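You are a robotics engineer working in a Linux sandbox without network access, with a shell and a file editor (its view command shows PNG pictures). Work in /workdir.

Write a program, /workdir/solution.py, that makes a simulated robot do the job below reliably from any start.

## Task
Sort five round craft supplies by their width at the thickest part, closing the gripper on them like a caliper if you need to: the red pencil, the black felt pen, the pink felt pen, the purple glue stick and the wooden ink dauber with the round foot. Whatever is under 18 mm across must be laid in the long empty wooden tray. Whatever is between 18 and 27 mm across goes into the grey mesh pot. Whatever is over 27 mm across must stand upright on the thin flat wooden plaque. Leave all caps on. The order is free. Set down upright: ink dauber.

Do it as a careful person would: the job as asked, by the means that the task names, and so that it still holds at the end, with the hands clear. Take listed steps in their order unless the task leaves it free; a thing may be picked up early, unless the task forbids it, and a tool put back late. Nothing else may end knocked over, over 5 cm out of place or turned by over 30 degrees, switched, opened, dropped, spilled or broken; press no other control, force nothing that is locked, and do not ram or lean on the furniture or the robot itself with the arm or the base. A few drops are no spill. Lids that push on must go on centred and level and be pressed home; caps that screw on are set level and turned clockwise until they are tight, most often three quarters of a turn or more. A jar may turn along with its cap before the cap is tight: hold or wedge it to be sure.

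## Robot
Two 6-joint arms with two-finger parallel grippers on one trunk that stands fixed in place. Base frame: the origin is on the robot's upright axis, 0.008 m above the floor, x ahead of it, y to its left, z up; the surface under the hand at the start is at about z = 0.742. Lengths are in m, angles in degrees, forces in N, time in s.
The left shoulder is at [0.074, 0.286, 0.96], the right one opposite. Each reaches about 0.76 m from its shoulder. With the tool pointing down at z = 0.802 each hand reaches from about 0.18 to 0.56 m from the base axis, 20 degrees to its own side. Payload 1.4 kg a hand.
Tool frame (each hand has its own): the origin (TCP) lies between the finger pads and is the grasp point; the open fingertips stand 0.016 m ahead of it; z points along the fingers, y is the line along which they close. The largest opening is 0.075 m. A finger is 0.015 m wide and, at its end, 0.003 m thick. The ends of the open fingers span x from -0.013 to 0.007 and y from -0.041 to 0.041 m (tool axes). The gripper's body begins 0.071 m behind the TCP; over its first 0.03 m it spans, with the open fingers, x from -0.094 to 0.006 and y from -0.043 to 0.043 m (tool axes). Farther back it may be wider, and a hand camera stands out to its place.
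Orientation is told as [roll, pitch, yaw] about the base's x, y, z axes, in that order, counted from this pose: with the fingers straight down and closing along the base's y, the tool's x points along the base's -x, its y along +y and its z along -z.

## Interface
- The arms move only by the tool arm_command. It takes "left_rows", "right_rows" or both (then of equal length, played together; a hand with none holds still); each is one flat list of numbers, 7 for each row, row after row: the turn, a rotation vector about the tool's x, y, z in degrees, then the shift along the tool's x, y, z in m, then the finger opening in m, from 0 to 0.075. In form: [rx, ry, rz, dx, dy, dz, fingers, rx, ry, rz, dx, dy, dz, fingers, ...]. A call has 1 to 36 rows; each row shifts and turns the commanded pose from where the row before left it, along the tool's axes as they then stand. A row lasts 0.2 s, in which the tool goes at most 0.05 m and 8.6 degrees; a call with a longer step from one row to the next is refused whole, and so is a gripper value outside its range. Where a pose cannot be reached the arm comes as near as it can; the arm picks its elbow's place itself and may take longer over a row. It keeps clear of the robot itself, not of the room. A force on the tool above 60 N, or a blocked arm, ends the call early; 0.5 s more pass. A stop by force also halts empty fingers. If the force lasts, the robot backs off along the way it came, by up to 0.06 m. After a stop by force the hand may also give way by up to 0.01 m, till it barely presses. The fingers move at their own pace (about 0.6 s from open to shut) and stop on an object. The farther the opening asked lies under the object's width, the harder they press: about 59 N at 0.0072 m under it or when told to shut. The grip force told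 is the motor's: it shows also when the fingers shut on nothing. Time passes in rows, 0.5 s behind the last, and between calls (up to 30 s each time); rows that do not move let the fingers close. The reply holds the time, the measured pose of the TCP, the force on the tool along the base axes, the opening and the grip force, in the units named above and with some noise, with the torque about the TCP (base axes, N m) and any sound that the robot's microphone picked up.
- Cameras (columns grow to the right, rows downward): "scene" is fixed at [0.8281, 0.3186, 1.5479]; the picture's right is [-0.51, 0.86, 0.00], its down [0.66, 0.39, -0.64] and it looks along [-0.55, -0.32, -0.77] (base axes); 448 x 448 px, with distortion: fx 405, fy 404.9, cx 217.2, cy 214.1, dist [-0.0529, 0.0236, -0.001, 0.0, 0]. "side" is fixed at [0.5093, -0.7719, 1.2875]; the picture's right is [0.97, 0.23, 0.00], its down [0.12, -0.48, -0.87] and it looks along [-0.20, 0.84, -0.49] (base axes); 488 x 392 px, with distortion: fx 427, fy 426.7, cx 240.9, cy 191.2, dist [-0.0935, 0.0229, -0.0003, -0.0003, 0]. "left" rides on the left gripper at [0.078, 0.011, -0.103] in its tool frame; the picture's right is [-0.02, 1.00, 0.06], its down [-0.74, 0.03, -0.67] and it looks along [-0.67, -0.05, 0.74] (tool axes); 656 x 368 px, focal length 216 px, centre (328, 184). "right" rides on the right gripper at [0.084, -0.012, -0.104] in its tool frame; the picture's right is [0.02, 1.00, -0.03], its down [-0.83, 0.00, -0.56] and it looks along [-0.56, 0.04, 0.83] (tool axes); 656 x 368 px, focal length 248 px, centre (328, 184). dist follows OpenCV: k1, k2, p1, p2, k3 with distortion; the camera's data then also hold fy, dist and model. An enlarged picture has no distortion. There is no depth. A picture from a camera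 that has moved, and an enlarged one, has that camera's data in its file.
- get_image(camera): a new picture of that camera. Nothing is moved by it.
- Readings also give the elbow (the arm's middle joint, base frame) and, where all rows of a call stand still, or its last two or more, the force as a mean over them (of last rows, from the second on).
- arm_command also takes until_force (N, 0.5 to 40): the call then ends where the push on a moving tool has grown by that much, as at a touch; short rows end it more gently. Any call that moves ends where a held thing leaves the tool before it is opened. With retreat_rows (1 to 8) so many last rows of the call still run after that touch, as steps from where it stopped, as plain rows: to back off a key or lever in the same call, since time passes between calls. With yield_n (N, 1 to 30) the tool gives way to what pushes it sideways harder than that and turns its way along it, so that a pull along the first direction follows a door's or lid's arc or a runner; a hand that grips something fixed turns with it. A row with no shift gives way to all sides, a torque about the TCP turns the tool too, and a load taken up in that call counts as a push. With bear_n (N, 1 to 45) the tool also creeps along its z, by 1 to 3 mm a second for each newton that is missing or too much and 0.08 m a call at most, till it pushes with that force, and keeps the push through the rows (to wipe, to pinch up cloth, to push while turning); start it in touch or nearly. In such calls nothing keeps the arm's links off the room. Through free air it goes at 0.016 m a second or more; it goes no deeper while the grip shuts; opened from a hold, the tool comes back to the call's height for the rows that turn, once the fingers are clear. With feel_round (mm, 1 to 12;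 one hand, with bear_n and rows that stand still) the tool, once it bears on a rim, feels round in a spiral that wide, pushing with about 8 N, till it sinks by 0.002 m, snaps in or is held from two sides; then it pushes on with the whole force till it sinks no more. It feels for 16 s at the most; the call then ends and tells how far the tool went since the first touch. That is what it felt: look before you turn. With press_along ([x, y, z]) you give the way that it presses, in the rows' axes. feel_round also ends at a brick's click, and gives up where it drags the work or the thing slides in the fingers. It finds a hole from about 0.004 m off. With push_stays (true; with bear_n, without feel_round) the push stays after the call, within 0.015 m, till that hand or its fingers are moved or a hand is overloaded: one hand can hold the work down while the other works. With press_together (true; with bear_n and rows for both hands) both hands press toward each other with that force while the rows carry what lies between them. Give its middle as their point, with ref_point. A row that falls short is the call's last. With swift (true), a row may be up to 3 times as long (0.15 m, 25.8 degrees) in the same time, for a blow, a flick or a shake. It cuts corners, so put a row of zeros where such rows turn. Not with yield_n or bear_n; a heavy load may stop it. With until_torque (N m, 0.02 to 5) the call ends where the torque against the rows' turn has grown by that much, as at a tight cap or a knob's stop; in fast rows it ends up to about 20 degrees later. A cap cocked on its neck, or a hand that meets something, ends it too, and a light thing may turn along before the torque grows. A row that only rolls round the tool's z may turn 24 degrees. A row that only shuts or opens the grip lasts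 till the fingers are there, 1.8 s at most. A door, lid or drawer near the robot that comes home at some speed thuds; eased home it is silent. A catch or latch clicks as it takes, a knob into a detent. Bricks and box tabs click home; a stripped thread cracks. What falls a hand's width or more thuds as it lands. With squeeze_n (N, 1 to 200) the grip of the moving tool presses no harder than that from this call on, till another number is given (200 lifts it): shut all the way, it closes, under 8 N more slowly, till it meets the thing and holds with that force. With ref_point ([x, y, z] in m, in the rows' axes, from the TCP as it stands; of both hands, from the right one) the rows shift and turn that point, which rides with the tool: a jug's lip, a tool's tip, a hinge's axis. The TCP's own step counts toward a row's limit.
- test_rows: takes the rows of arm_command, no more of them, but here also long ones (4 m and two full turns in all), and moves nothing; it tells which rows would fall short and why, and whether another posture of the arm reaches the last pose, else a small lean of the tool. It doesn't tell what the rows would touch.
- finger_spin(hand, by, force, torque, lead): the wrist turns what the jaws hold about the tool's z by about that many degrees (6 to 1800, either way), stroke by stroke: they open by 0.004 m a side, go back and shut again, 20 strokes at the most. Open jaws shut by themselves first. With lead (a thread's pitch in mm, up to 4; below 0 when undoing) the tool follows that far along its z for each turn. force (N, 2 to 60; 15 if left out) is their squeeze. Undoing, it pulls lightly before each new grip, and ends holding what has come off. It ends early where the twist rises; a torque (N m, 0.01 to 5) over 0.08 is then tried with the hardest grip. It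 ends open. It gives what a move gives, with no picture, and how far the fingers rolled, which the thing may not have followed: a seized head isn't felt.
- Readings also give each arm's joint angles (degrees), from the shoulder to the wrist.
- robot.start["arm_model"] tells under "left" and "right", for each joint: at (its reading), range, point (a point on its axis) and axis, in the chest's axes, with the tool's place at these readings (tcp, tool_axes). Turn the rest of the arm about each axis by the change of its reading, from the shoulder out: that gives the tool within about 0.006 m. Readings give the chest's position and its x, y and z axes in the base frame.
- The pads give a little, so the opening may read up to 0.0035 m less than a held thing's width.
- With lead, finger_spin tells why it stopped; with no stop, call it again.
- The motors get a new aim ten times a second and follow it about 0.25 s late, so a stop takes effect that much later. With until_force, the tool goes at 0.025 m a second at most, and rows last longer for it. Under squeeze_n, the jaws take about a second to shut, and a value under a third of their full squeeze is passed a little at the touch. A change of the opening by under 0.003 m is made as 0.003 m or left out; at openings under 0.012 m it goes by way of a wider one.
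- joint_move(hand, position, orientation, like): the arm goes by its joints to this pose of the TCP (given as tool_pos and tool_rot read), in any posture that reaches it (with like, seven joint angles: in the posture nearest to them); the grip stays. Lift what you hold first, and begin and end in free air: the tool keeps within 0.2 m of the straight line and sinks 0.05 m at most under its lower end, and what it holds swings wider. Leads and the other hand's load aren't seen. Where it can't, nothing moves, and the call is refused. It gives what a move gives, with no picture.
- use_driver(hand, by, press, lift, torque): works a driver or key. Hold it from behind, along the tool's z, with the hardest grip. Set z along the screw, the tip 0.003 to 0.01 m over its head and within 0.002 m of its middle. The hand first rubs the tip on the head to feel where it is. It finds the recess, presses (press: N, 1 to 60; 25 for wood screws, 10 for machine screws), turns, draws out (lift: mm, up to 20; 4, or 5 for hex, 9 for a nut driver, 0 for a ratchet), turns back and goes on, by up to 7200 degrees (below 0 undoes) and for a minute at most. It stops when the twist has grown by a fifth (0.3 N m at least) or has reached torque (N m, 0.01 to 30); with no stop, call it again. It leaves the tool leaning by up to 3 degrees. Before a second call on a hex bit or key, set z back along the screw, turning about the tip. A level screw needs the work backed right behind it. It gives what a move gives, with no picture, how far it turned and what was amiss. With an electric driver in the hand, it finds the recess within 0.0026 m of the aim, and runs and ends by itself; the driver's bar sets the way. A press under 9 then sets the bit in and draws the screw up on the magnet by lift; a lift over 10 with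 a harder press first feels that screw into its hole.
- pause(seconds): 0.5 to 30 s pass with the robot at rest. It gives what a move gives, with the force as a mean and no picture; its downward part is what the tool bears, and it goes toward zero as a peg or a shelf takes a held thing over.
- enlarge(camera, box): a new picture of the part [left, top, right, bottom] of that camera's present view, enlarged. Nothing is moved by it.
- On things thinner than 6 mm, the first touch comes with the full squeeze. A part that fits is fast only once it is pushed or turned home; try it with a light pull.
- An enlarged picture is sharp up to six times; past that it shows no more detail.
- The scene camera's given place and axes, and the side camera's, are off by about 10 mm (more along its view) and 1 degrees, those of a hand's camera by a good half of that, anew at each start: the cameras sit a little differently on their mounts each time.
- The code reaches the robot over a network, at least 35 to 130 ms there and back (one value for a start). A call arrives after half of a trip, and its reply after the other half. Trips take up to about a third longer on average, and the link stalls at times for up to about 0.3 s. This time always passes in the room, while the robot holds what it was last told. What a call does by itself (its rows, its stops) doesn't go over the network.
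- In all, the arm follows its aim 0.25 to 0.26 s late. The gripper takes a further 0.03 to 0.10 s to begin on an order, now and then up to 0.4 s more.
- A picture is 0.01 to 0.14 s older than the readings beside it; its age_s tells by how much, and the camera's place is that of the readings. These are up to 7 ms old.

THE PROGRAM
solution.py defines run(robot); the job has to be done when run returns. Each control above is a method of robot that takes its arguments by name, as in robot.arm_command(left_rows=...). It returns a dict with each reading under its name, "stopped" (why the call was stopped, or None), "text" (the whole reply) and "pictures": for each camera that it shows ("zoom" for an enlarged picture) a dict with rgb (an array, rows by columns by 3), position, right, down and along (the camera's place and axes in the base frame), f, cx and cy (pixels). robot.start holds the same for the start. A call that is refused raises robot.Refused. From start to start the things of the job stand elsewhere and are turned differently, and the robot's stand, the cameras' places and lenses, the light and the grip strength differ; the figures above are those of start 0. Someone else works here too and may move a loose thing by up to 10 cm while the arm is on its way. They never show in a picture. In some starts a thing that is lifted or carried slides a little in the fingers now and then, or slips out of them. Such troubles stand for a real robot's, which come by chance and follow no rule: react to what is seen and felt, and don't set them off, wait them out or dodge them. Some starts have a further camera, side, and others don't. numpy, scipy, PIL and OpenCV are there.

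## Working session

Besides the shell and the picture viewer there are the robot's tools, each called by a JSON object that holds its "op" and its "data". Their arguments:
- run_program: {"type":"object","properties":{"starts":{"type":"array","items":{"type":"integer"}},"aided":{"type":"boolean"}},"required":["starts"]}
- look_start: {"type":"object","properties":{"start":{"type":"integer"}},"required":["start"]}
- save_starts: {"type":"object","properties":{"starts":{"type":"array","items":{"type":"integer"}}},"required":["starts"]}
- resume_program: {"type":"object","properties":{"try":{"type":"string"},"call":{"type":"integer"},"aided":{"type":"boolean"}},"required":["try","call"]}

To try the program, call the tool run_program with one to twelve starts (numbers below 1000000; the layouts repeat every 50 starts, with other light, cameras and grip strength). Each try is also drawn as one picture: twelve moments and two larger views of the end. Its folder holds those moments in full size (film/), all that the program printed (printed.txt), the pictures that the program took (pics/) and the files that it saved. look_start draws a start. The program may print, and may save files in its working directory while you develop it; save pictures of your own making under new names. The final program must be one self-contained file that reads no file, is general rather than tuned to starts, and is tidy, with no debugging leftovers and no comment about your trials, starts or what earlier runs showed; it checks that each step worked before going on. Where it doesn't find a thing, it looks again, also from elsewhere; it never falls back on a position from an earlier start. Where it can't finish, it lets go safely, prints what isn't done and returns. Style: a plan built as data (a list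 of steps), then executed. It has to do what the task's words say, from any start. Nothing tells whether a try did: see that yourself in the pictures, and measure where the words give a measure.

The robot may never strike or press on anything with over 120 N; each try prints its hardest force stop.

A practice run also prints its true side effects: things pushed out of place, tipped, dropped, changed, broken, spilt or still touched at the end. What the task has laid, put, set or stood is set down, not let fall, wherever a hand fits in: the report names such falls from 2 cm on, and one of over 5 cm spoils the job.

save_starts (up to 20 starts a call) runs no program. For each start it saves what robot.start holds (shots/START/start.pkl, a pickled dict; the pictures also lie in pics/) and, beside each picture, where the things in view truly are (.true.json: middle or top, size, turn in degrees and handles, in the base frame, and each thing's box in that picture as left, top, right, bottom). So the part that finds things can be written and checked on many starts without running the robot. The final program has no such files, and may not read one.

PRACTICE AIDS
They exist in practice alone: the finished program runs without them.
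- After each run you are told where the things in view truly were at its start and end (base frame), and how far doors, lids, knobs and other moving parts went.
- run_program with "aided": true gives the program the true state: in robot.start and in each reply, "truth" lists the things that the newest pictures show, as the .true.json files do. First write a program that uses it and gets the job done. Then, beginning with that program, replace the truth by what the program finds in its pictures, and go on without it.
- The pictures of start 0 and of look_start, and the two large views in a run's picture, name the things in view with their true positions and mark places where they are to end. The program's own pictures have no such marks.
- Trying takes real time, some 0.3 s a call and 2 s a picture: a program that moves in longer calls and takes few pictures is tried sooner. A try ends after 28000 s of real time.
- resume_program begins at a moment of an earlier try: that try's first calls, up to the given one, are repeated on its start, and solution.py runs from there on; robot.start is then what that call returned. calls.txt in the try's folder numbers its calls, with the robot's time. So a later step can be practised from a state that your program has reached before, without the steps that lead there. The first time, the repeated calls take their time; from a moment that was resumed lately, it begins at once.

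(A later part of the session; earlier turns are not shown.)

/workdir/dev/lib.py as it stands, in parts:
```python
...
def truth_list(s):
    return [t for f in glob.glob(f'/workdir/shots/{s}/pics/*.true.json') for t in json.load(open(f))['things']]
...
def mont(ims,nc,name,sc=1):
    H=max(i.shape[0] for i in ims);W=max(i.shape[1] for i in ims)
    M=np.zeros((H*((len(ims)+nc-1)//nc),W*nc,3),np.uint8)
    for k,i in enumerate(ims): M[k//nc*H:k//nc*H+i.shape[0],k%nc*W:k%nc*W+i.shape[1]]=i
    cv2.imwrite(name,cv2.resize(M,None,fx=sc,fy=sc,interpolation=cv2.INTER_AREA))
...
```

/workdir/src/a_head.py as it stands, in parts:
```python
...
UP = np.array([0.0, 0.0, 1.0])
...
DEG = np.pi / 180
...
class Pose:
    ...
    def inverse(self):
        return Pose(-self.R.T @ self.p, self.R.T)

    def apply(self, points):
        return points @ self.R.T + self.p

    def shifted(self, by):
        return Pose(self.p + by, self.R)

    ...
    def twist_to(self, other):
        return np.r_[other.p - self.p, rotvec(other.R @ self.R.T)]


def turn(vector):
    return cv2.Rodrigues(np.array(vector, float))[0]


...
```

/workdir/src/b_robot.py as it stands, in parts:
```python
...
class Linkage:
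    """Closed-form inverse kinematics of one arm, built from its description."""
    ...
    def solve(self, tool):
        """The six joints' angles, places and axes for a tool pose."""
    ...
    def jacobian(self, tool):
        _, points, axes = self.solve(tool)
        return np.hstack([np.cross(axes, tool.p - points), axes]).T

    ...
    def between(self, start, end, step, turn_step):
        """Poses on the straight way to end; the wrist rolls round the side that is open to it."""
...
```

```bash
cd /workdir; cat > dev/err3.py <<'E'
exec(open('/workdir/dev/lib.py').read())
from scipy.optimize import least_squares
OUT=pickle.load(open('dev/err.pkl','rb'))
def bent(K,read,dq):
    _,P,ax=K.solve(read);T=read
    for i in range(5,-1,-1):
        R=turn(ax[i]*dq[i]);T=Pose(P[i]+R@(T.p-P[i]),R@T.R)
    return T
def taus(K,read):
    a,P,ax=K.solve(read)
    com=[(P[1]+P[2])/2,(P[2]+P[3])/2,P[4],read.apply(np.array([-.04,0,-.1]))];ms=[1.2,.9,.7,.7];fr=[1,2,3,5]
    return np.array([sum(np.cross(c-P[i],-UP*9.8*m)@ax[i] for c,m,k in zip(com,ms,fr) if k>=i) for i in range(6)])
for (s,h),(D,mount,tm,f) in OUT.items():
    st=pickle.load(open(f'shots/{s}/start.pkl','rb'));K=Linkage(st['arm_model'][h],np.array(st['chest position']))
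    D=[d for d in D if np.sqrt(np.diag(d[2]))[:3].max()<.004]
    for mode in ('joints','+shift','+shift+cam','+shift+cam+sag','+shift+cam+sag+tool'):
        sig=np.r_[[.05]*6,[.03 if 'shift' in mode else 1e-6]*3,[.012 if 'cam' in mode else 1e-6]*3,[.01 if 'sag' in mode else 1e-7]*6,[.01 if 'tool' in mode else 1e-7]*3]
        def errs(x):
            x=x*sig;o=[]
            for read,tw,C,*_ in D:
                T=bent(K,read,x[:6]+x[12:18]*taus(K,read)).shifted(x[6:9])@Pose(x[18:21],np.eye(3))
                T=T@Pose(tm.p,turn(x[9:12])@tm.R)@tm.inverse()
                o.append(read.twist_to(T)-tw)
            return np.array(o)
        W=[np.linalg.cholesky(np.linalg.inv(d[2]*.1+np.diag([.0005]*3+[.002]*3)**2)).T for d in D]
        r=least_squares(lambda x:np.r_[np.concatenate([w@e for w,e in zip(W,errs(x))]),x],np.zeros(21),loss='soft_l1')
        e=errs(r.x);x=r.x*sig
        print(s,h,len(D),mode.ljust(20),'rms',np.sqrt((e[:,:3]**2).mean(0))*1000,np.degrees(np.sqrt((e[:,3:]**2).mean(0))).round(2),'dq',np.degrees(x[:6]),'sh',x[6:9]*1000,'cam',np.degrees(x[9:12]),'sag',np.degrees(x[13:17]),x[18:]*1000)
E
python dev/err3.py
```

```text
1 left 10 joints               rms [3.1 2.8 1.7] [0.5 0.8 0.5] dq [-1.1  0.4 -0.8  0.2  2.9  0.7] sh [ 0. -0.  0.] cam [-0. -0. -0.] sag [ 0. -0.  0.  0.] [ 0. -0. -0.]
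1 left 10 +shift               rms [2.9 2.1 1.9] [0.5 0.8 0.5] dq [-0.5 -0.1  0.5 -0.4  2.9  1.3] sh [ 1.4 -4.7  2. ] cam [ 0. -0.  0.] sag [ 0.  0.  0. -0.] [-0. -0. -0.]
1 left 10 +shift+cam           rms [3.  1.8 1.9] [0.5 0.8 0.4] dq [-0.6 -0.2  0.3  0.2  2.9  1.3] sh [ 2.9 -5.4 -0.1] cam [ 0.2 -0.5 -0.1] sag [ 0. -0.  0. -0.] [ 0.  0. -0.]
1 left 10 +shift+cam+sag       rms [3.2 1.7 1.6] [0.5 0.8 0.5] dq [-0.7 -1.7 -0.9  0.5  2.8  1.2] sh [ 4.5 -5.6 -2.2] cam [ 0.1 -0.5 -0.2] sag [0.1 0.3 0.2 0.2] [0. 0. 0.]
1 left 10 +shift+cam+sag+tool  rms [3.  1.8 1.6] [0.5 0.8 0.4] dq [-0.7 -1.4 -1.1  0.5  2.9  1.1] sh [ 4.7 -6.   1.7] cam [ 0.3 -0.7  0.1] sag [0.1 0.4 0.4 0.5] [0.5 0.6 3.4]
1 right 23 joints               rms [3.1 5.  2.8] [0.5 0.4 0.3] dq [ 0.2  3.3 -3.6  4.  -3.5 -1.1] sh [ 0.  0. -0.] cam [-0. -0. -0.] sag [-0.  0.  0.  0.] [-0.  0.  0.]
1 right 23 +shift               rms [1.7 1.5 2.4] [0.4 0.4 0.3] dq [ 0.8 -0.7  0.4  4.2 -3.5 -0.5] sh [18.4  4.4 -6.5] cam [ 0. -0. -0.] sag [ 0. -0.  0.  0.] [-0.  0.  0.]
1 right 23 +shift+cam           rms [1.5 1.5 2.3] [0.3 0.4 0.3] dq [ 0.6 -0.3  0.5  3.9 -3.4  0.1] sh [17.7  4.7 -4.3] cam [ 0.2 -0.3 -0.9] sag [ 0. -0.  0. -0.] [-0.  0.  0.]
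1 right 23 +shift+cam+sag       rms [1.6 1.3 1.9] [0.3 0.5 0.3] dq [ 0.7 -2.3  2.8  4.4 -3.4  0.1] sh [20.6  5.4 -7.7] cam [ 0.3 -0.3 -0.7] sag [ 0.2 -0.4  0.9  1. ] [-0.  0.  0.]
1 right 23 +shift+cam+sag+tool  rms [1.5 1.3 1.9] [0.3 0.5 0.3] dq [ 0.7 -2.2  2.6  4.3 -3.3 -0.6] sh [20.6  5.4 -4.8] cam [ 0.3 -0.4 -0. ] sag [ 0.2 -0.4  1.   1.9] [0.  1.5 2.4]
3 left 11 joints               rms [1.8 5.6 7. ] [0.5 0.5 0.2] dq [-1.4 -5.1  7.3 -8.   1.4 -4.7] sh [-0. -0. -0.] cam [-0.  0. -0.] sag [ 0. -0. -0.  0.] [0. 0. 0.]
3 left 11 +shift               rms [2.3 1.  3.1] [0.4 0.4 0.2] dq [-0.  -0.1  0.2 -5.7  1.1 -3.4] sh [-22.6   0.    1.4] cam [0. 0. 0.] sag [ 0.  0. -0.  0.] [ 0. -0. -0.]
3 left 11 +shift+cam           rms [2.1 1.1 2.8] [0.3 0.4 0.2] dq [ 0.2  0.3 -0.2 -5.9  1.1 -3.9] sh [-24.6   0.3   2.6] cam [0.  0.3 0.7] sag [ 0.  0. -0.  0.] [ 0. -0. -0.]
3 left 11 +shift+cam+sag       rms [2.1 1.  2.3] [0.3 0.3 0.2] dq [ 0.1 -1.6 -0.9 -6.   1.1 -3.8] sh [-22.8  -0.2   2. ] cam [0.  0.3 0.4] sag [ 0.2  0.3 -0.3  0.3] [-0. -0.  0.]
3 left 11 +shift+cam+sag+tool  rms [2.1 1.  2.3] [0.3 0.3 0.2] dq [ 0.1 -1.6 -1.  -5.9  1.1 -3.2] sh [-22.8  -0.2   2.3] cam [ 0.   0.3 -0.1] sag [ 0.2  0.3 -0.3  0.3] [ 0.1 -1.5  0.6]
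3 right 23 joints               rms [3.  4.2 4.4] [0.7 0.6 0.3] dq [ 1.5 -2.7  3.4 -4.4 -1.1  3.1] sh [-0. -0. -0.] cam [-0. -0.  0.] sag [ 0.  0. -0.  0.] [ 0. -0. -0.]
3 right 23 +shift               rms [1.8 1.5 1.8] [0.7 0.5 0.3] dq [ 0.5  0.3 -1.1 -3.1 -1.1  2.2] sh [-16.1  -2.   -0.5] cam [-0. -0. -0.] sag [ 0. -0. -0. -0.] [-0.  0. -0.]
3 right 23 +shift+cam           rms [1.7 1.4 1.8] [0.6 0.4 0.2] dq [ 0.4  0.2 -0.9 -3.3 -1.4  1.8] sh [-17.1  -1.   -0.7] cam [-0.5 -0.1  0.2] sag [ 0.  0.  0. -0.] [-0.  0. -0.]
3 right 23 +shift+cam+sag       rms [1.7 1.4 1.8] [0.5 0.4 0.2] dq [ 0.4 -0.5 -0.7 -2.9 -1.4  1.8] sh [-15.9  -0.6  -2.8] cam [-0.5 -0.1  0.3] sag [ 0.  -0.1  0.5  0.6] [-0.  0.  0.]
3 right 23 +shift+cam+sag+tool  rms [1.6 1.5 1.7] [0.5 0.4 0.2] dq [ 0.4 -0.6 -1.  -3.  -1.4  1.9] sh [-16.   -0.5  -3.6] cam [-0.6 -0.1  0.1] sag [0.1 0.  0.3 0.3] [-0.9 -0.1 -1. ]
34 left 9 joints               rms [1.  3.5 1.3] [0.6 0.5 0.3] dq [-0.1  1.1 -1.5  1.6  2.3  0.4] sh [ 0. -0.  0.] cam [ 0. -0.  0.] sag [-0. -0. -0. -0.] [-0. -0. -0.]
34 left 9 +shift               rms [0.6 1.8 0.7] [0.5 0.5 0.3] dq [-0.6 -0.1  0.6  1.   2.2 -0. ] sh [ 8.  -1.8  0.2] cam [ 0. -0.  0.] sag [0. 0. 0. 0.] [-0. -0.  0.]
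34 left 9 +shift+cam           rms [0.6 1.  0.6] [0.4 0.2 0.3] dq [-0.7 -0.3  0.4  2.2  2.5  0.2] sh [10.  -2.9 -3.5] cam [ 0.5 -0.9 -0.4] sag [ 0. -0. -0.  0.] [-0.  0. -0.]
34 left 9 +shift+cam+sag       rms [0.6 1.  0.5] [0.3 0.1 0.3] dq [-0.6 -2.   0.9  2.9  2.6  0.4] sh [11.5 -4.6 -8.3] cam [ 0.6 -0.9 -0.5] sag [ 0.1 -0.1 -0.2  0. ] [-0. -0. -0.]
34 left 9 +shift+cam+sag+tool  rms [0.8 0.6 0.5] [0.3 0.2 0.3] dq [-0.8 -2.3  1.3  2.4  2.7 -0.3] sh [11.9 -4.1 -7.4] cam [ 0.7 -0.8 -0. ] sag [ 0.1 -0.1 -0.1 -0. ] [-1.2  1.5 -0.8]
34 right 22 joints               rms [3.2 7.1 7.3] [0.8 0.7 0.4] dq [ 1.1 -5.1  6.4 -7.1  0.4  3.3] sh [-0. -0.  0.] cam [-0.  0.  0.] sag [0. 0. 0. 0.] [ 0. -0. -0.]
34 right 22 +shift               rms [2.7 3.2 2.7] [0.8 0.6 0.3] dq [-0.   0.2  1.1 -7.2  0.6  2.2] sh [-23.8  -4.5   9.7] cam [-0.  0. -0.] sag [ 0.  0. -0.  0.] [-0.  0. -0.]
34 right 22 +shift+cam           rms [2.6 3.3 2.7] [0.7 0.6 0.3] dq [-0.4  0.2 -0.2 -5.9  0.3  1.9] sh [-26.   -2.2   4.4] cam [-0.4  0.2  0. ] sag [0. 0. 0. 0.] [-0.  0. -0.]
34 right 22 +shift+cam+sag       rms [2.6 3.2 2.4] [0.7 0.5 0.3] dq [-0.2 -1.5  0.4 -5.9  0.1  2. ] sh [-23.2  -2.2   2.9] cam [-0.6  0.1  0.1] sag [ 0.1 -0.   0.3  1.4] [-0. -0.  0.]
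34 right 22 +shift+cam+sag+tool  rms [2.5 3.1 2.4] [0.6 0.5 0.3] dq [-0.  -1.8  0.7 -6.7  0.1  2.1] sh [-22.8  -2.5   4.1] cam [-0.6  0.3  0.1] sag [0.2 0.1 0.1 0.9] [-1.6 -0.  -1.7]
```

```bash
cd /workdir; cat > dev/err4.py <<'E'
exec(open('/workdir/dev/lib.py').read())
exec(open('/workdir/dev/err3.py').read().split("for (s,h)")[0].split("\n",1)[1])
tot={}
for (s,h),(D,mount,tm,f) in OUT.items():
    st=pickle.load(open(f'shots/{s}/start.pkl','rb'));K=Linkage(st['arm_model'][h],np.array(st['chest position']))
    A=[K.solve(d[0])[0] for d in D]
    dirs=[np.zeros(6)]
    for i in range(1,len(D)):
        P=K.between(D[i-1][0],D[i][0],.003,.01);Q=np.array([A[i-1]]+[K.solve(p)[0] for p in P]);b=dirs[-1].copy()
        for dq in np.diff(Q,axis=0): b=np.clip(b+dq/(.4*DEG),-1,1)
        dirs.append(b)
    D=[(*d,b) for d,b in zip(D,dirs) if np.sqrt(np.diag(d[2]))[:3].max()<.004]
    Z=np.zeros((3,3))
    def blocks(d):
        read=d[0];J=K.jacobian(read);Jo=J.copy();Jo[:3]=0;c=read.R@tm.p
        S=np.array([[0,-c[2],c[1]],[c[2],0,-c[0]],[-c[1],c[0],0]])
        fr=J.T@np.r_[d[4],d[5]];a=K.solve(read)[0]
        return dict(J=J*[.015,.015,.015,.07,.05,.05],O=Jo*[.01,.01,.01,.07,.05,.05],S=np.eye(6)[:,:3]*.02,C=np.vstack([S@read.R,read.R])*.012,G=J*taus(K,read)*.01,
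            T=np.vstack([read.R,Z])*.005,B=J*d[6]*.008,F=J*np.tanh(fr/[.3,.3,.3,.05,.05,.05])*.008,W=np.vstack([Z,np.eye(3)])*.05,R=np.vstack([Z,read.R])*.05,
            L=J*(a-np.mean(A,0))*.02,l=Jo*(a-np.mean(A,0))*.02,b=Jo*d[6]*.008,g=Jo*taus(K,read)*.01)
    BL=[blocks(d) for d in D]
    W=[np.linalg.cholesky(np.linalg.inv(d[2]*.1+np.diag([.001]*3+[.004]*3)**2)).T for d in D]
    for mode in ('JSC','JOC','JOSC','JOCB','JOCb','JOCF','JSCB','JOCG','JOCg','JOCL','JOCl','JOCW','JOCR','JOCBG','JOCBL','JOCBGL','JOCBGLT','JSCBGL'):
        H=[np.hstack([b[k] for k in mode]) for b in BL];n=H[0].shape[1]
        x=np.linalg.lstsq(np.vstack([w@a for w,a in zip(W,H)]+[np.eye(n)]),np.r_[np.concatenate([w@d[1] for w,d in zip(W,D)]),np.zeros(n)],rcond=None)[0]
        e=np.array([a@x-d[1] for a,d in zip(H,D)]);tot.setdefault(mode,[]).append(e if h=='right' else e[:0])
        if mode in('JOCB',): print(s,h,mode,np.sqrt((e[:,:3]**2).mean(0))*1000,np.degrees(np.sqrt((e[:,3:]**2).mean(0))).round(2),'J',np.degrees(x[:6]*[.015,.015,.015,.07,.05,.05]),'O',np.degrees(x[6:12]*[.01,.01,.01,.07,.05,.05]),'B',np.degrees(x[15:]*.008).round(2).tolist())
for m,e in tot.items():
    e=np.vstack(e);print(m.ljust(9),(np.sqrt((e[:,:3]**2).mean(0))*1000).round(2).tolist(),np.degrees(np.sqrt((e[:,3:]**2).mean(0))).round(2).tolist())
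E
python dev/err4.py
```

```text
1 left JOCB [2.5 2.3 1.7] [0.5 0.7 0.3] J [-0.7  0.9 -1.2  0.7  1.7  0.6] O [-1.1 -0.  -0.  -0.3  1.1 -0.3] B [-0.13, 0.14, 0.25, -0.0, -0.11, 0.3]
1 right JOCB [2.1 3.  1.9] [0.4 0.4 0.3] J [-0.7  1.2 -0.8  1.2 -2.3  0.9] O [ 0.8  0.   0.   2.2 -1.3 -1.5] B [-0.47, -0.17, -0.05, 0.09, 0.1, -0.01]
3 left JOCB [3.  3.4 4. ] [0.3 0.4 0.4] J [-1.2 -0.6  0.2 -1.4 -0.2 -1.8] O [ 1.  -0.1 -0.1 -3.9  1.2 -1.3] B [0.28, 0.26, 0.13, -0.1, 0.01, -0.15]
3 right JOCB [2.8 4.  2.4] [0.6 0.4 0.2] J [ 1.5 -0.5  0.2 -0.9 -0.8  1.2] O [-1.1 -0.1 -0.1 -2.8 -0.7  0.1] B [0.05, 0.08, -0.02, 0.03, -0.1, -0.13]
34 left JOCB [1.2 2.1 0.8] [0.4 0.2 0.1] J [-0.   0.5 -0.3  0.5  1.5  1.3] O [-0.   0.   0.   1.4  1.  -0.7] B [-0.3, -0.07, -0.04, -0.02, 0.12, -0.02]
34 right JOCB [3.4 6.1 3.1] [0.7 0.6 0.5] J [ 1.5 -1.4  1.1 -1.6 -1.   2. ] O [-1.9 -0.1 -0.1 -3.6  1.3 -0.2] B [0.37, 0.32, 0.18, -0.16, -0.31, -0.15]
JSC       [1.82, 2.25, 2.11] [0.51, 0.46, 0.29]
JOC       [3.11, 5.23, 2.71] [0.55, 0.46, 0.29]
JOSC      [1.85, 2.12, 1.92] [0.51, 0.45, 0.29]
JOCB      [2.78, 4.54, 2.5] [0.55, 0.47, 0.36]
JOCb      [3.12, 5.23, 2.71] [0.52, 0.39, 0.25]
JOCF      [2.94, 4.94, 2.69] [0.55, 0.44, 0.37]
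JSCB      [1.79, 1.94, 1.95] [0.5, 0.45, 0.28]
JOCG      [2.99, 5.01, 2.08] [0.53, 0.45, 0.3]
JOCg      [3.11, 5.22, 2.71] [0.52, 0.42, 0.3]
JOCL      [2.42, 3.27, 1.99] [0.5, 0.45, 0.55]
JOCl      [3.1, 5.2, 2.71] [0.53, 0.4, 0.29]
JOCW      [3.12, 5.22, 2.72] [0.48, 0.43, 0.29]
JOCR      [2.8, 5.06, 2.62] [0.51, 0.45, 0.29]
JOCBG     [2.7, 4.45, 2.02] [0.53, 0.45, 0.36]
JOCBL     [2.38, 2.93, 1.91] [0.5, 0.45, 0.52]
JOCBGL    [2.37, 2.94, 1.85] [0.5, 0.45, 0.52]
JOCBGLT   [2.34, 2.82, 1.84] [0.49, 0.44, 0.49]
JSCBGL    [1.8, 1.87, 1.82] [0.49, 0.42, 0.27]
```

```bash
cd /workdir; cat > dev/err5.py <<'E'
exec(open('/workdir/dev/lib.py').read())
exec(open('/workdir/dev/err3.py').read().split("for (s,h)")[0].split("\n",1)[1])
for (s,h),(D,mount,tm,f) in OUT.items():
    if h=='left': continue
    st=pickle.load(open(f'shots/{s}/start.pkl','rb'));K=Linkage(st['arm_model'][h],np.array(st['chest position']))
    sig=np.r_[[.015,.015,.015,.07,.05,.05],[.03]*3,[.012]*3]
    def errs(x):
        x=x*sig;o=[]
        for read,tw,C,*_ in D:
            T=bent(K,read,x[:6]).shifted(x[6:9]);T=T@Pose(tm.p,turn(x[9:12])@tm.R)@tm.inverse()
            o.append(tw-read.twist_to(T))
        return np.array(o)
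    W=[np.linalg.cholesky(np.linalg.inv(d[2]*.1+np.diag([.001]*3+[.004]*3)**2)).T for d in D]
    r=least_squares(lambda x:np.r_[np.concatenate([w@e for w,e in zip(W,errs(x))]),x],np.zeros(12),loss='soft_l1')
    print(s)
    for d,e in zip(D,errs(r.x)):
        J=K.jacobian(d[0])
        print(np.degrees(K.solve(d[0])[0]).round().astype(int),e[:3]*1000,np.degrees(e[3:]),'dq',np.degrees(np.linalg.solve(J,e)),(np.sqrt(np.diag(d[2]))[:3].max()*1000).round(1),np.degrees(np.sqrt(np.diag(d[2]))[3:].max()).round(1),len(d[3]))
E
python dev/err5.py
```

```text
1
[ 24 -86  75  11   0  24] [-2.5 -0.2 -0. ] [ 0.3 -0.9  0. ] dq [ 0.2 -1.4  1.3 -0.9 -0.1  0.2] 1.4 0.3 7
[ 18 -64  63   2  23 -92] [-0.1  0.6  0.5] [ 0.2 -0.6 -0.3] dq [ 0.1 -0.7  0.9 -1.   0.   0.4] 1.0 0.2 6
[ 17 -54  48 -13  13 -33] [-0.5  1.3  2.2] [-0.2  0.2  0.3] dq [ 0.2  0.3 -1.1  1.  -0.1 -0.1] 0.6 0.2 5
[  1 -85 101 -16   0  63] [-0.2  1.3  3.5] [ 0.3 -0.   0. ] dq [ 0.1 -0.2 -0.5  0.7  0.3  0. ] 0.8 0.2 3
[ 29 -67  65   1   0  63] [ 0.8  0.3 -0.3] [-0.3 -0.1 -0.4] dq [ 0.1  0.2 -0.3  0.1 -0.4  0.5] 1.6 0.5 4
[ 28 -65  63   2   0  61] [ 0.2  1.6 -0.1] [-0.3 -0.1 -0.1] dq [ 0.3  0.3 -0.4  0.2 -0.3  0.5] 1.5 0.5 4
[ 19 -83  86 -21  14 -36] [-0.1  0.8  0.8] [-0.  -0.   0.5] dq [ 0.1  0.  -0.2  0.3  0.1 -0.3] 0.6 0.1 8
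[ 55 -64  68  -4   0 -64] [-1.1 -1.9 -3.2] [-0.1 -0.4 -0.3] dq [ 0.1 -0.5  1.6 -1.2 -0.4  0.4] 1.1 0.3 4
[ 16 -90  99 -24  16 -44] [0.3 0.6 1. ] [ 0.1 -0.2  0.3] dq [ 0.  -0.1 -0.2  0.1  0.1 -0.3] 0.6 0.1 8
[ 32 -62  58   4   0  76] [ 0.2 -2.  -1.6] [-0.3 -0.3 -0.3] dq [-0.1 -0.4  0.9 -0.6 -0.4  0.2] 1.2 0.4 5
[ 33 -59  52   6   0  77] [ 0.4 -2.2 -1.5] [-0.2 -0.2 -0.2] dq [-0.2 -0.4  0.9 -0.6 -0.3  0. ] 1.3 0.4 5
[ 16 -66  71  -4   0  20] [2.2 2.2 1.6] [-0.   0.3 -0.2] dq [ 0.2  0.9 -1.6  1.   0.1  0.3] 1.1 0.3 5
[ 18 -58  62  -5   0   7] [ 0.8 -1.5 -0.6] [ 0.5 -0.6 -0.3] dq [-0.4 -0.7  1.1 -1.2  0.3 -0.1] 0.5 0.1 7
[ 65 -56  59   6 -11 -48] [ 1.5 -2.8 -5.2] [ 0.  -0.1 -0.1] dq [-0.3 -0.4  1.9 -1.5 -0.1 -0.2] 1.3 0.4 4
[ 19 -85  96 -21 -21  65] [-0.7  0.6  2.6] [0.4 0.5 0.2] dq [-0.2  0.1 -0.8  1.   0.6 -0.3] 0.8 0.2 3
[ 19 -84  96 -21 -21  65] [-0.7  0.6  2.3] [0.3 0.5 0.2] dq [-0.1  0.  -0.6  0.8  0.5 -0.3] 0.8 0.2 3
[ 32 -82  88  -7  23 -88] [-0.9 -2.3  0.8] [ 0.1 -0.4 -0.6] dq [-0.2 -0.9  0.9 -0.5 -0.1  0.5] 1.1 0.2 4
[ 12 -44  42   1   0  40] [-2.1  1.5  0.7] [-0.  -0.2  0.3] dq [ 0.3 -0.8  1.2 -0.6 -0.1 -0. ] 0.5 0.2 4
[ 48 -57  52   6   0  71] [-0.4 -3.4 -3.7] [-0.1 -0.5  0.1] dq [-0.1 -1.1  2.5 -1.6 -0.5 -0.2] 1.1 0.3 6
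[ 28 -72  82 -33  -4   9] [ 0.3 -0.4 -0.6] [-0.1  0.4  0.2] dq [-0.1  0.4 -0.5  0.5  0.2 -0.3] 0.4 0.2 5
[ 27 -72  82 -33  -4   8] [ 0.2  0.  -0.1] [-0.1  0.5  0.3] dq [-0.1  0.4 -0.6  0.7  0.2 -0.3] 0.4 0.2 5
[ 43 -50  43   7   0 -37] [ 1.6 -1.2 -3.8] [ 0.1 -0.  -0. ] dq [-0.3 -0.2  1.2 -1.1  0.  -0.3] 0.8 0.2 6
[ 56 -56  51   5   0 -91] [-4.2  1.1 -1.5] [-1.2 -0.8 -0.1] dq [ 1.1  0.2  0.3  0.  -1.4  1.2] 1.7 0.4 4
3
[ 22 -89  78  12   0  22] [ 0.3 -0.5 -1.3] [ 0.3 -0.4 -0. ] dq [-0.2 -0.5  0.7 -0.7  0.1 -0.2] 1.1 0.2 8
[ 13 -65  68  -3   0  10] [-1.2 -2.2 -1.4] [ 0.6 -0.5 -0.1] dq [-0.5 -1.   1.6 -1.3  0.5 -0.4] 0.6 0.2 7
[ 44 -38  31   6   0  64] [ 2.  -1.4 -1.8] [-0.4  0.1 -0.1] dq [-0.2  0.7 -0.9  0.5 -0.2 -0.1] 0.4 0.1 8
[ 19 -63  71   1 -12 -56] [-0.5  2.3 -0.8] [ 0.2 -0.3 -0.3] dq [ 0.3 -0.2  0.3 -0.4  0.2  0.5] 1.1 0.3 6
[ 21 -83  97 -13   0 -27] [ 1.3 -0.6  1.2] [-0.   0.3  0. ] dq [-0.3  0.4 -0.7  0.6  0.1 -0.3] 0.6 0.2 8
[ 23 -84  97 -13   0 -25] [ 1.6 -0.8  1.2] [-0.   0.3  0. ] dq [-0.3  0.5 -0.8  0.6  0.1 -0.3] 0.6 0.2 8
[ 35 -64  76 -12   0 -14] [ 0.8 -1.3  0.6] [-0.   0.1  0.1] dq [-0.2  0.  -0.1  0.2  0.1 -0.4] 0.3 0.1 8
[  9 -55  47   7   0 -34] [-0.5  1.2  0.1] [ 0.2 -0.1  0. ] dq [ 0.1 -0.3  0.4 -0.2  0.1  0.1] 0.6 0.1 8
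[ 65 -39  36   5 -14 -80] [-0.7  3.1 -2.4] [-1.3 -0.5 -0.3] dq [ 0.5  2.5 -3.6  2.3 -1.   0.9] 1.2 0.4 3
[ 61 -46  48  -1   0 -55] [-2.9  2.2  1.6] [-1.5 -0.7 -0.4] dq [ 0.9  1.4 -2.4  2.  -1.3  1.3] 3.5 1.0 2
[ 62 -46  47  -1   0 -55] [ 6.1 -2.3  6.1] [-1.5  0.9  0.3] dq [-0.8  2.3 -5.3  4.7  0.1 -1.1] 3.7 1.0 2
[ 46 -60  65  -1 -13 -75] [-0.8  0.9 -0.9] [0.1 0.  0. ] dq [ 0.1 -0.   0.2 -0.2  0.1  0.1] 0.6 0.2 6
[ 39 -80  91  -1 -10 -45] [1.5 0.4 0.4] [ 0.4 -0.   0.4] dq [-0.2 -0.1 -0.2 -0.1  0.2 -0.6] 0.8 0.2 7
[ 28 -98 110  -7 -22 103] [-0.  -0.1  0.9] [ 0.2 -0.1  0. ] dq [-0.1 -0.2 -0.   0.   0.1 -0.2] 0.9 0.2 4
[ 25 -54  46   8   0 -79] [-0.9  0.1  1.3] [-0.1 -0.3 -0.2] dq [ 0.1 -0.5  0.5 -0.3 -0.2  0.3] 0.7 0.2 7
[ 26 -53  43   9   0 -79] [-1.1 -0.   0.9] [-0.1 -0.3 -0.1] dq [ 0.1 -0.5  0.7 -0.4 -0.2  0.3] 0.7 0.2 7
[ 47 -57  64 -29   4  -8] [-0.7  0.7  0.5] [-0.8 -0.4  0.5] dq [ 0.4  0.3 -0.6  0.6 -0.8 -0.3] 2.2 0.5 2
[ 26 -88  91  -4 -23  89] [0.1 1.8 0.7] [-0.   0.2  0.5] dq [ 0.3  0.3 -0.5  0.3  0.  -0.3] 0.8 0.2 5
[ 41 -54  51  -6 -22  68] [ 1.6 -1.2 -1.5] [-0.2  0.1 -0.3] dq [-0.2  0.4 -0.3  0.2 -0.1  0.1] 0.8 0.2 5
[  6 -93 106 -34  10 -26] [-0.1  0.6 -0.1] [0.  0.2 0.1] dq [ 0.1  0.2 -0.2  0.2  0.   0. ] 0.4 0.1 8
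[  4 -94 107 -33  11 -27] [-0.3  0.7 -0. ] [0.  0.1 0.1] dq [ 0.1  0.1 -0.1  0.1  0.  -0. ] 0.5 0.1 8
[ 54 -76  89 -11 -13 -77] [-1.8 -2.  -2.9] [ 0.3 -0.7 -0.4] dq [ 0.2 -0.8  1.7 -1.5 -0.3  0.6] 1.3 0.4 5
[ 20 -56  53   3   0   6] [-0.1  0.3 -0.6] [ 0.1 -0.1  0.2] dq [ 0.  -0.1  0.3 -0.3  0.1 -0.2] 0.6 0.2 7
34
[  0 -63  78 -16   0   0] [1.4 1.  2.1] [-0.3  0.  -0.1] dq [ 0.3  0.2 -0.8  0.6 -0.3  0.4] 0.6 0.2 5
[ 25 -63  65  -2   0  50] [-0.8 -2.5 -0.3] [ 0.3 -0.2 -0.1] dq [-0.4 -0.7  1.1 -0.7  0.2 -0.2] 0.6 0.2 7
[ 50 -70  79  -8   0 -15] [-0.6 -1.3  0.1] [-0.2 -0.  -0. ] dq [-0.  -0.2  0.3  0.1 -0.1  0. ] 0.5 0.1 7
[  7 -82  89 -28  -6  14] [-0.9  2.6  0.7] [ 0.1 -0.1  0.2] dq [ 0.4 -0.3  0.2  0.   0.   0.3] 0.9 0.2 3
[ 44 -47  43   1 -22  80] [ 0.5 -0.5 -1.4] [ 0.1  0.1 -0. ] dq [-0.1 -0.1  0.4 -0.4  0.1 -0.1] 0.6 0.2 5
[ 45 -43  36   4 -22  82] [ 4.  -0.7 -2. ] [ 0.3  0.3 -0.1] dq [-0.5  0.7 -0.9 -0.   0.4 -0.5] 0.7 0.2 5
[ 50 -47  43   3   0  65] [-0.6 -3.2 -2.8] [-0.2 -0.4 -0. ] dq [-0.  -1.2  2.6 -1.6 -0.4 -0. ] 0.6 0.2 7
[ 53 -40  33   7   0  29] [ 5.2 -1.7 -3.6] [-0.3  0.  -0.1] dq [-0.6  0.9 -0.7  0.1 -0.2 -0.4] 0.6 0.1 6
[  9 -84  99 -15   0  43] [1.2 0.3 1.1] [-0.3 -0.1 -0. ] dq [ 0.2  0.1 -0.5  0.3 -0.3  0.2] 0.9 0.2 5
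[  3 -63  73 -10   0  79] [-1.9  0.7 -0.4] [ 0.2 -0.6  0.2] dq [ 0.1 -1.   1.5 -1.2  0.1 -0.2] 2.2 0.8 2
[  3 -64  77 -12   0  80] [-1.2 -1.1 -0. ] [ 0.3 -0.6 -0.1] dq [-0.3 -0.9  1.3 -1.1  0.3 -0.2] 2.4 0.8 2
[ 47 -39  30   0 -21  69] [ 5.4 -0.1 -2.9] [0.2 0.3 0.1] dq [-0.6  1.3 -1.7  0.2  0.4 -0.6] 0.7 0.1 5
[ 13 -73  89  -1  -2  -8] [-2.2 -2.6  7.8] [-0.6 -1.1 -0.1] dq [ 0.  -1.8  0.2  0.7 -0.8  0.3] 2.1 0.2 4
[ 66 -53  56   2 -13 -64] [0.9 6.4 5.5] [-2.3  1.2 -0.5] dq [ 0.1  4.4 -8.1  6.4  0.2  0.7] 1.7 0.4 3
[ 17 -68  77 -20 -20  62] [3.7 7.1 1.8] [-0.6  0.9 -0.8] dq [ 1.   2.4 -3.9  3.2 -0.7  1.9] 1.5 0.5 2
[ 22 -65  73 -17 -21  67] [-0.5 -0.5 -1.3] [ 0.4 -0.5  0.2] dq [-0.1 -0.7  1.3 -1.3  0.2 -0.3] 0.5 0.1 3
[ 14 -67  69 -22  -8  20] [ 3.2 10.5  3.4] [-1.3  1.3 -0.9] dq [ 1.8  3.  -5.2  4.2 -1.9  2.2] 2.7 0.7 2
[  3 -61  64   6   9  42] [2.  1.4 0. ] [-0.5 -0.2  0.3] dq [ 0.4  0.4 -0.7  0.1 -0.4  0.2] 0.7 0.2 5
[  2 -62  59  -3  22 -76] [-1.6  1.8  0.6] [-0.2 -0.   0.1] dq [ 0.3 -0.4  0.5 -0.2 -0.2  0.2] 0.7 0.1 8
[ 46 -47  44 -17 -13  32] [ 2.7 -8.2  0.4] [0.6 1.8 2.2] dq [-1.6 -0.5  0.6  0.1  2.8 -3.1] 12.4 4.8 1
[ 45 -48  48 -19 -13  32] [-3.5 -1.6 -1. ] [0.  0.2 0.5] dq [ 0.1 -0.9  1.8 -0.8  0.3 -0.3] 0.7 0.2 3
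[ 31 -98 109 -11   0 -78] [-1.   0.9  0.6] [ 0.1 -0.2  0.2] dq [ 0.4 -0.3  0.2 -0.  -0.1  0.2] 0.9 0.1 7
[ 17 -84  95 -11   0 -13] [ 0.4  0.6 -0.2] [ 0.1 -0.3  0.4] dq [ 0.1 -0.2  0.2 -0.3  0.  -0.3] 0.7 0.1 7
```

```bash
cd /workdir; sed -i 's/return dict(J=/u=read.p-K.foot;X=np.vstack([np.cross(np.eye(3),u).T,np.eye(3)])*.02\n        _,PP,AX=K.solve(read);Y=np.hstack([np.vstack([np.cross(np.eye(3),read.p-q).T,np.eye(3)])@turn(UP*a[0]) for q in PP[1:4]])*.008;N=np.vstack([np.diff(np.vstack([PP[:5],read.p]),axis=0).T,np.zeros((3,5))])*.01\n        return dict(X=X,Y=Y,N=N,J=/; s/for mode in (.*/for mode in ("JSC","JSCX","JSCXB","JSCXG","JSCXT","JSCXN","JSCXY","JSCXL","JSCXO","JSCXF","JSCXBG","JSCXBGT","JSCXBGTYNL"):/; s/<.004\]/<.0018]/' dev/err4.py; sed -i "s/if mode in('JOCB',):.*/if mode=='JSCXBG': print(s,h,np.sqrt((e[:,:3]**2).mean(0))*1000,'J',np.degrees(x[:6]*[.015,.015,.015,.07,.05,.05]),'S',x[6:9]*20,'C',np.degrees(x[9:12]*.012),'X',np.degrees(x[12:15]*.02),'B',np.degrees(x[15:21]*.008).round(2).tolist(),'G',np.degrees(x[21:]*.01).round(2).tolist())/" dev/err4.py; python dev/err4.py
```

```text
1 left [1.1 1.1 1.2] J [-0.2 -0.8  0.1  0.6  2.3  1.6] S [ 3.1 -3.9 -1.4] C [ 0.5 -0.2 -0.4] X [ 0.8 -0.5 -0.4] B [0.0, -0.2, 0.13, -0.02, -0.15, 0.07] G [0.0, 0.09, -0.06, -0.15, 0.51, 0.0]
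1 right [1.4 1.  1.1] J [ 0.2  0.4  0.4  4.3 -2.6 -0. ] S [17.7  2.1 -6.2] C [ 0.4 -0.3 -0.7] X [-0.1 -1.3  0.4] B [-0.17, -0.09, -0.08, -0.07, -0.08, -0.1] G [-0.0, 0.06, -0.12, 0.78, 0.62, 0.0]
3 left [1.1 0.4 1.8] J [ 0.  -0.3 -0.1 -5.7  0.1 -3.1] S [-25.    1.8   3. ] C [-0.1  0.3 -0.2] X [ 0.7 -0.4  0.1] B [-0.23, 0.12, 0.15, -0.13, 0.03, -0.07] G [0.0, 0.09, -0.14, 0.12, 0.17, 0.0]
3 right [1.  1.3 1. ] J [ 0.1  0.7 -0.6 -3.8 -1.1  1.7] S [-17.8  -1.2   1. ] C [-0.6 -0.1  0.3] X [ 0.1 -0.7  0.2] B [-0.11, -0.06, -0.03, 0.04, -0.04, -0.17] G [0.0, 0.03, -0.02, 0.44, 0.47, -0.0]
34 left [0.3 0.2 0.2] J [-0.1 -0.1  0.1  1.8  2.1  1. ] S [ 7.7 -4.6 -1.2] C [ 0.4 -0.8 -0.6] X [ 0.2 -0.6 -0.2] B [-0.2, -0.08, -0.03, -0.04, 0.06, -0.0] G [-0.0, 0.04, 0.12, 0.01, 0.01, 0.0]
34 right [2.2 2.2 1.7] J [-0.2 -0.8 -0.6 -5.4  0.3  1.6] S [-24.7  -0.6   4.3] C [-0.8  0.2  0.2] X [-0.3  0.  -0.3] B [-0.15, 0.11, 0.06, -0.15, -0.22, 0.04] G [-0.0, 0.08, 0.08, -0.01, 0.08, -0.0]
JSC       [1.63, 1.9, 1.78] [0.42, 0.39, 0.27]
JSCX      [1.63, 1.84, 1.42] [0.38, 0.37, 0.25]
JSCXB     [1.58, 1.56, 1.35] [0.36, 0.34, 0.21]
JSCXG     [1.61, 1.77, 1.27] [0.36, 0.34, 0.25]
JSCXT     [1.55, 1.76, 1.48] [0.38, 0.36, 0.25]
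JSCXN     [1.54, 1.64, 1.27] [0.39, 0.37, 0.25]
JSCXY     [1.55, 1.77, 1.4] [0.39, 0.38, 0.24]
JSCXL     [1.64, 1.7, 1.23] [0.36, 0.3, 0.24]
JSCXO     [1.65, 1.76, 1.26] [0.38, 0.37, 0.25]
JSCXF     [1.6, 1.75, 1.38] [0.38, 0.37, 0.25]
JSCXBG    [1.57, 1.52, 1.28] [0.36, 0.32, 0.21]
JSCXBGT   [1.5, 1.48, 1.28] [0.35, 0.32, 0.21]
JSCXBGTYNL [1.43, 1.37, 1.22] [0.34, 0.29, 0.21]
```

```bash
cd /workdir; cat > dev/t1.py <<'E'
exec(open('/workdir/dev/lib.py').read())
log=pickle.load(open('runs/004_start0/log.pkl','rb'))
ims=[p['rgb'][:,:,::-1] for l in log[1:] for k,p in l['pictures'].items()]
print([(k,p['rgb'].shape) for l in log for k,p in l['pictures'].items()])
mont(ims[:12],4,'dev/a.png',.8)
seen=set()
for t in truth_list(0):
    if t['name'] not in seen: seen.add(t['name']);print({k:v for k,v in t.items() if k!='box'})
E
python dev/t1.py
```

```text
[('scene', (448, 448, 3)), ('right', (368, 656, 3)), ('left', (368, 656, 3)), ('side', (392, 488, 3)), ('zoom', (448, 448, 3)), ('zoom', (392, 488, 3)), ('zoom', (448, 448, 3)), ('zoom', (392, 488, 3)), ('zoom', (448, 448, 3)), ('zoom', (392, 488, 3)), ('zoom', (448, 448, 3)), ('zoom', (392, 488, 3)), ('zoom', (448, 448, 3)), ('zoom', (392, 488, 3)), ('zoom', (448, 448, 3)), ('zoom', (392, 488, 3)), ('zoom', (392, 488, 3)), ('zoom', (448, 448, 3)), ('right', (368, 656, 3)), ('zoom', (392, 488, 3)), ('zoom', (448, 448, 3)), ('right', (368, 656, 3)), ('zoom', (392, 488, 3)), ('zoom', (448, 448, 3)), ('right', (368, 656, 3)), ('zoom', (392, 488, 3)), ('zoom', (448, 448, 3)), ('right', (368, 656, 3)), ('zoom', (392, 488, 3)), ('zoom', (448, 448, 3)), ('right', (368, 656, 3)), ('zoom', (368, 656, 3)), ('zoom', (368, 656, 3))]
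{'name': 'black felt pen', 'centre': [0.345, 0.256, 0.748], 'size': [0.012, 0.012, 0.127], 'yaw': -94.0, 'tilt': 90, 'foot_top_z': [0.741, 0.754]}
{'name': 'pencil tray', 'top': [0.398, 0.118, 0.744], 'size': [0.192, 0.117], 'yaw': -29.0}
{'name': 'pink felt pen', 'centre': [0.313, -0.032, 0.748], 'size': [0.012, 0.012, 0.127], 'yaw': -94.0, 'tilt': 90, 'foot_top_z': [0.741, 0.754]}
{'name': 'red pencil', 'centre': [0.352, -0.243, 0.745], 'size': [0.175, 0.008, 0.007], 'yaw': -62.0, 'tilt': 0, 'foot_top_z': [0.741, 0.749]}
{'name': 'ink dauber', 'centre': [0.432, -0.226, 0.774], 'size': [0.031, 0.031, 0.065], 'yaw': 50.0, 'tilt': 0, 'foot_top_z': [0.741, 0.806]}
{'name': 'plaque 2 face', 'top': [0.526, -0.219, 0.745], 'size': [0.08, 0.05], 'yaw': -55.0}
{'name': 'glue stick', 'centre': [0.479, -0.121, 0.781], 'size': [0.024, 0.024, 0.078], 'yaw': -104.0, 'tilt': 0, 'foot_top_z': [0.742, 0.82]}
{'name': 'pen pot', 'top': [0.59, -0.033, 0.745], 'size': [0.052, 0.052], 'yaw': -2.0}
{'name': 'glue stick cap', 'centre': [0.479, -0.121, 0.817], 'size': [0.024, 0.024, 0.023], 'yaw': -104.0, 'tilt': 0, 'foot_top_z': [0.806, 0.829]}
{'name': 'pink felt pen cap', 'centre': [0.262, -0.028, 0.748], 'size': [0.012, 0.012, 0.038], 'yaw': -94.0, 'tilt': 90, 'foot_top_z': [0.741, 0.754]}
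{'name': 'black felt pen cap', 'centre': [0.294, 0.26, 0.748], 'size': [0.012, 0.012, 0.038], 'yaw': -94.0, 'tilt': 90, 'foot_top_z': [0.741, 0.754]}
{'name': 'wooden plaque', 'centre': [0.526, -0.219, 0.743], 'size': [0.1, 0.056, 0.004], 'yaw': -55.0, 'tilt': 0, 'foot_top_z': [0.741, 0.745]}
{'name': 'crumpled pink paper ball', 'centre': [0.524, -0.358, 0.755], 'size': [0.031, 0.03, 0.027], 'yaw': -125.0, 'tilt': 0, 'foot_top_z': [0.741, 0.768]}
```

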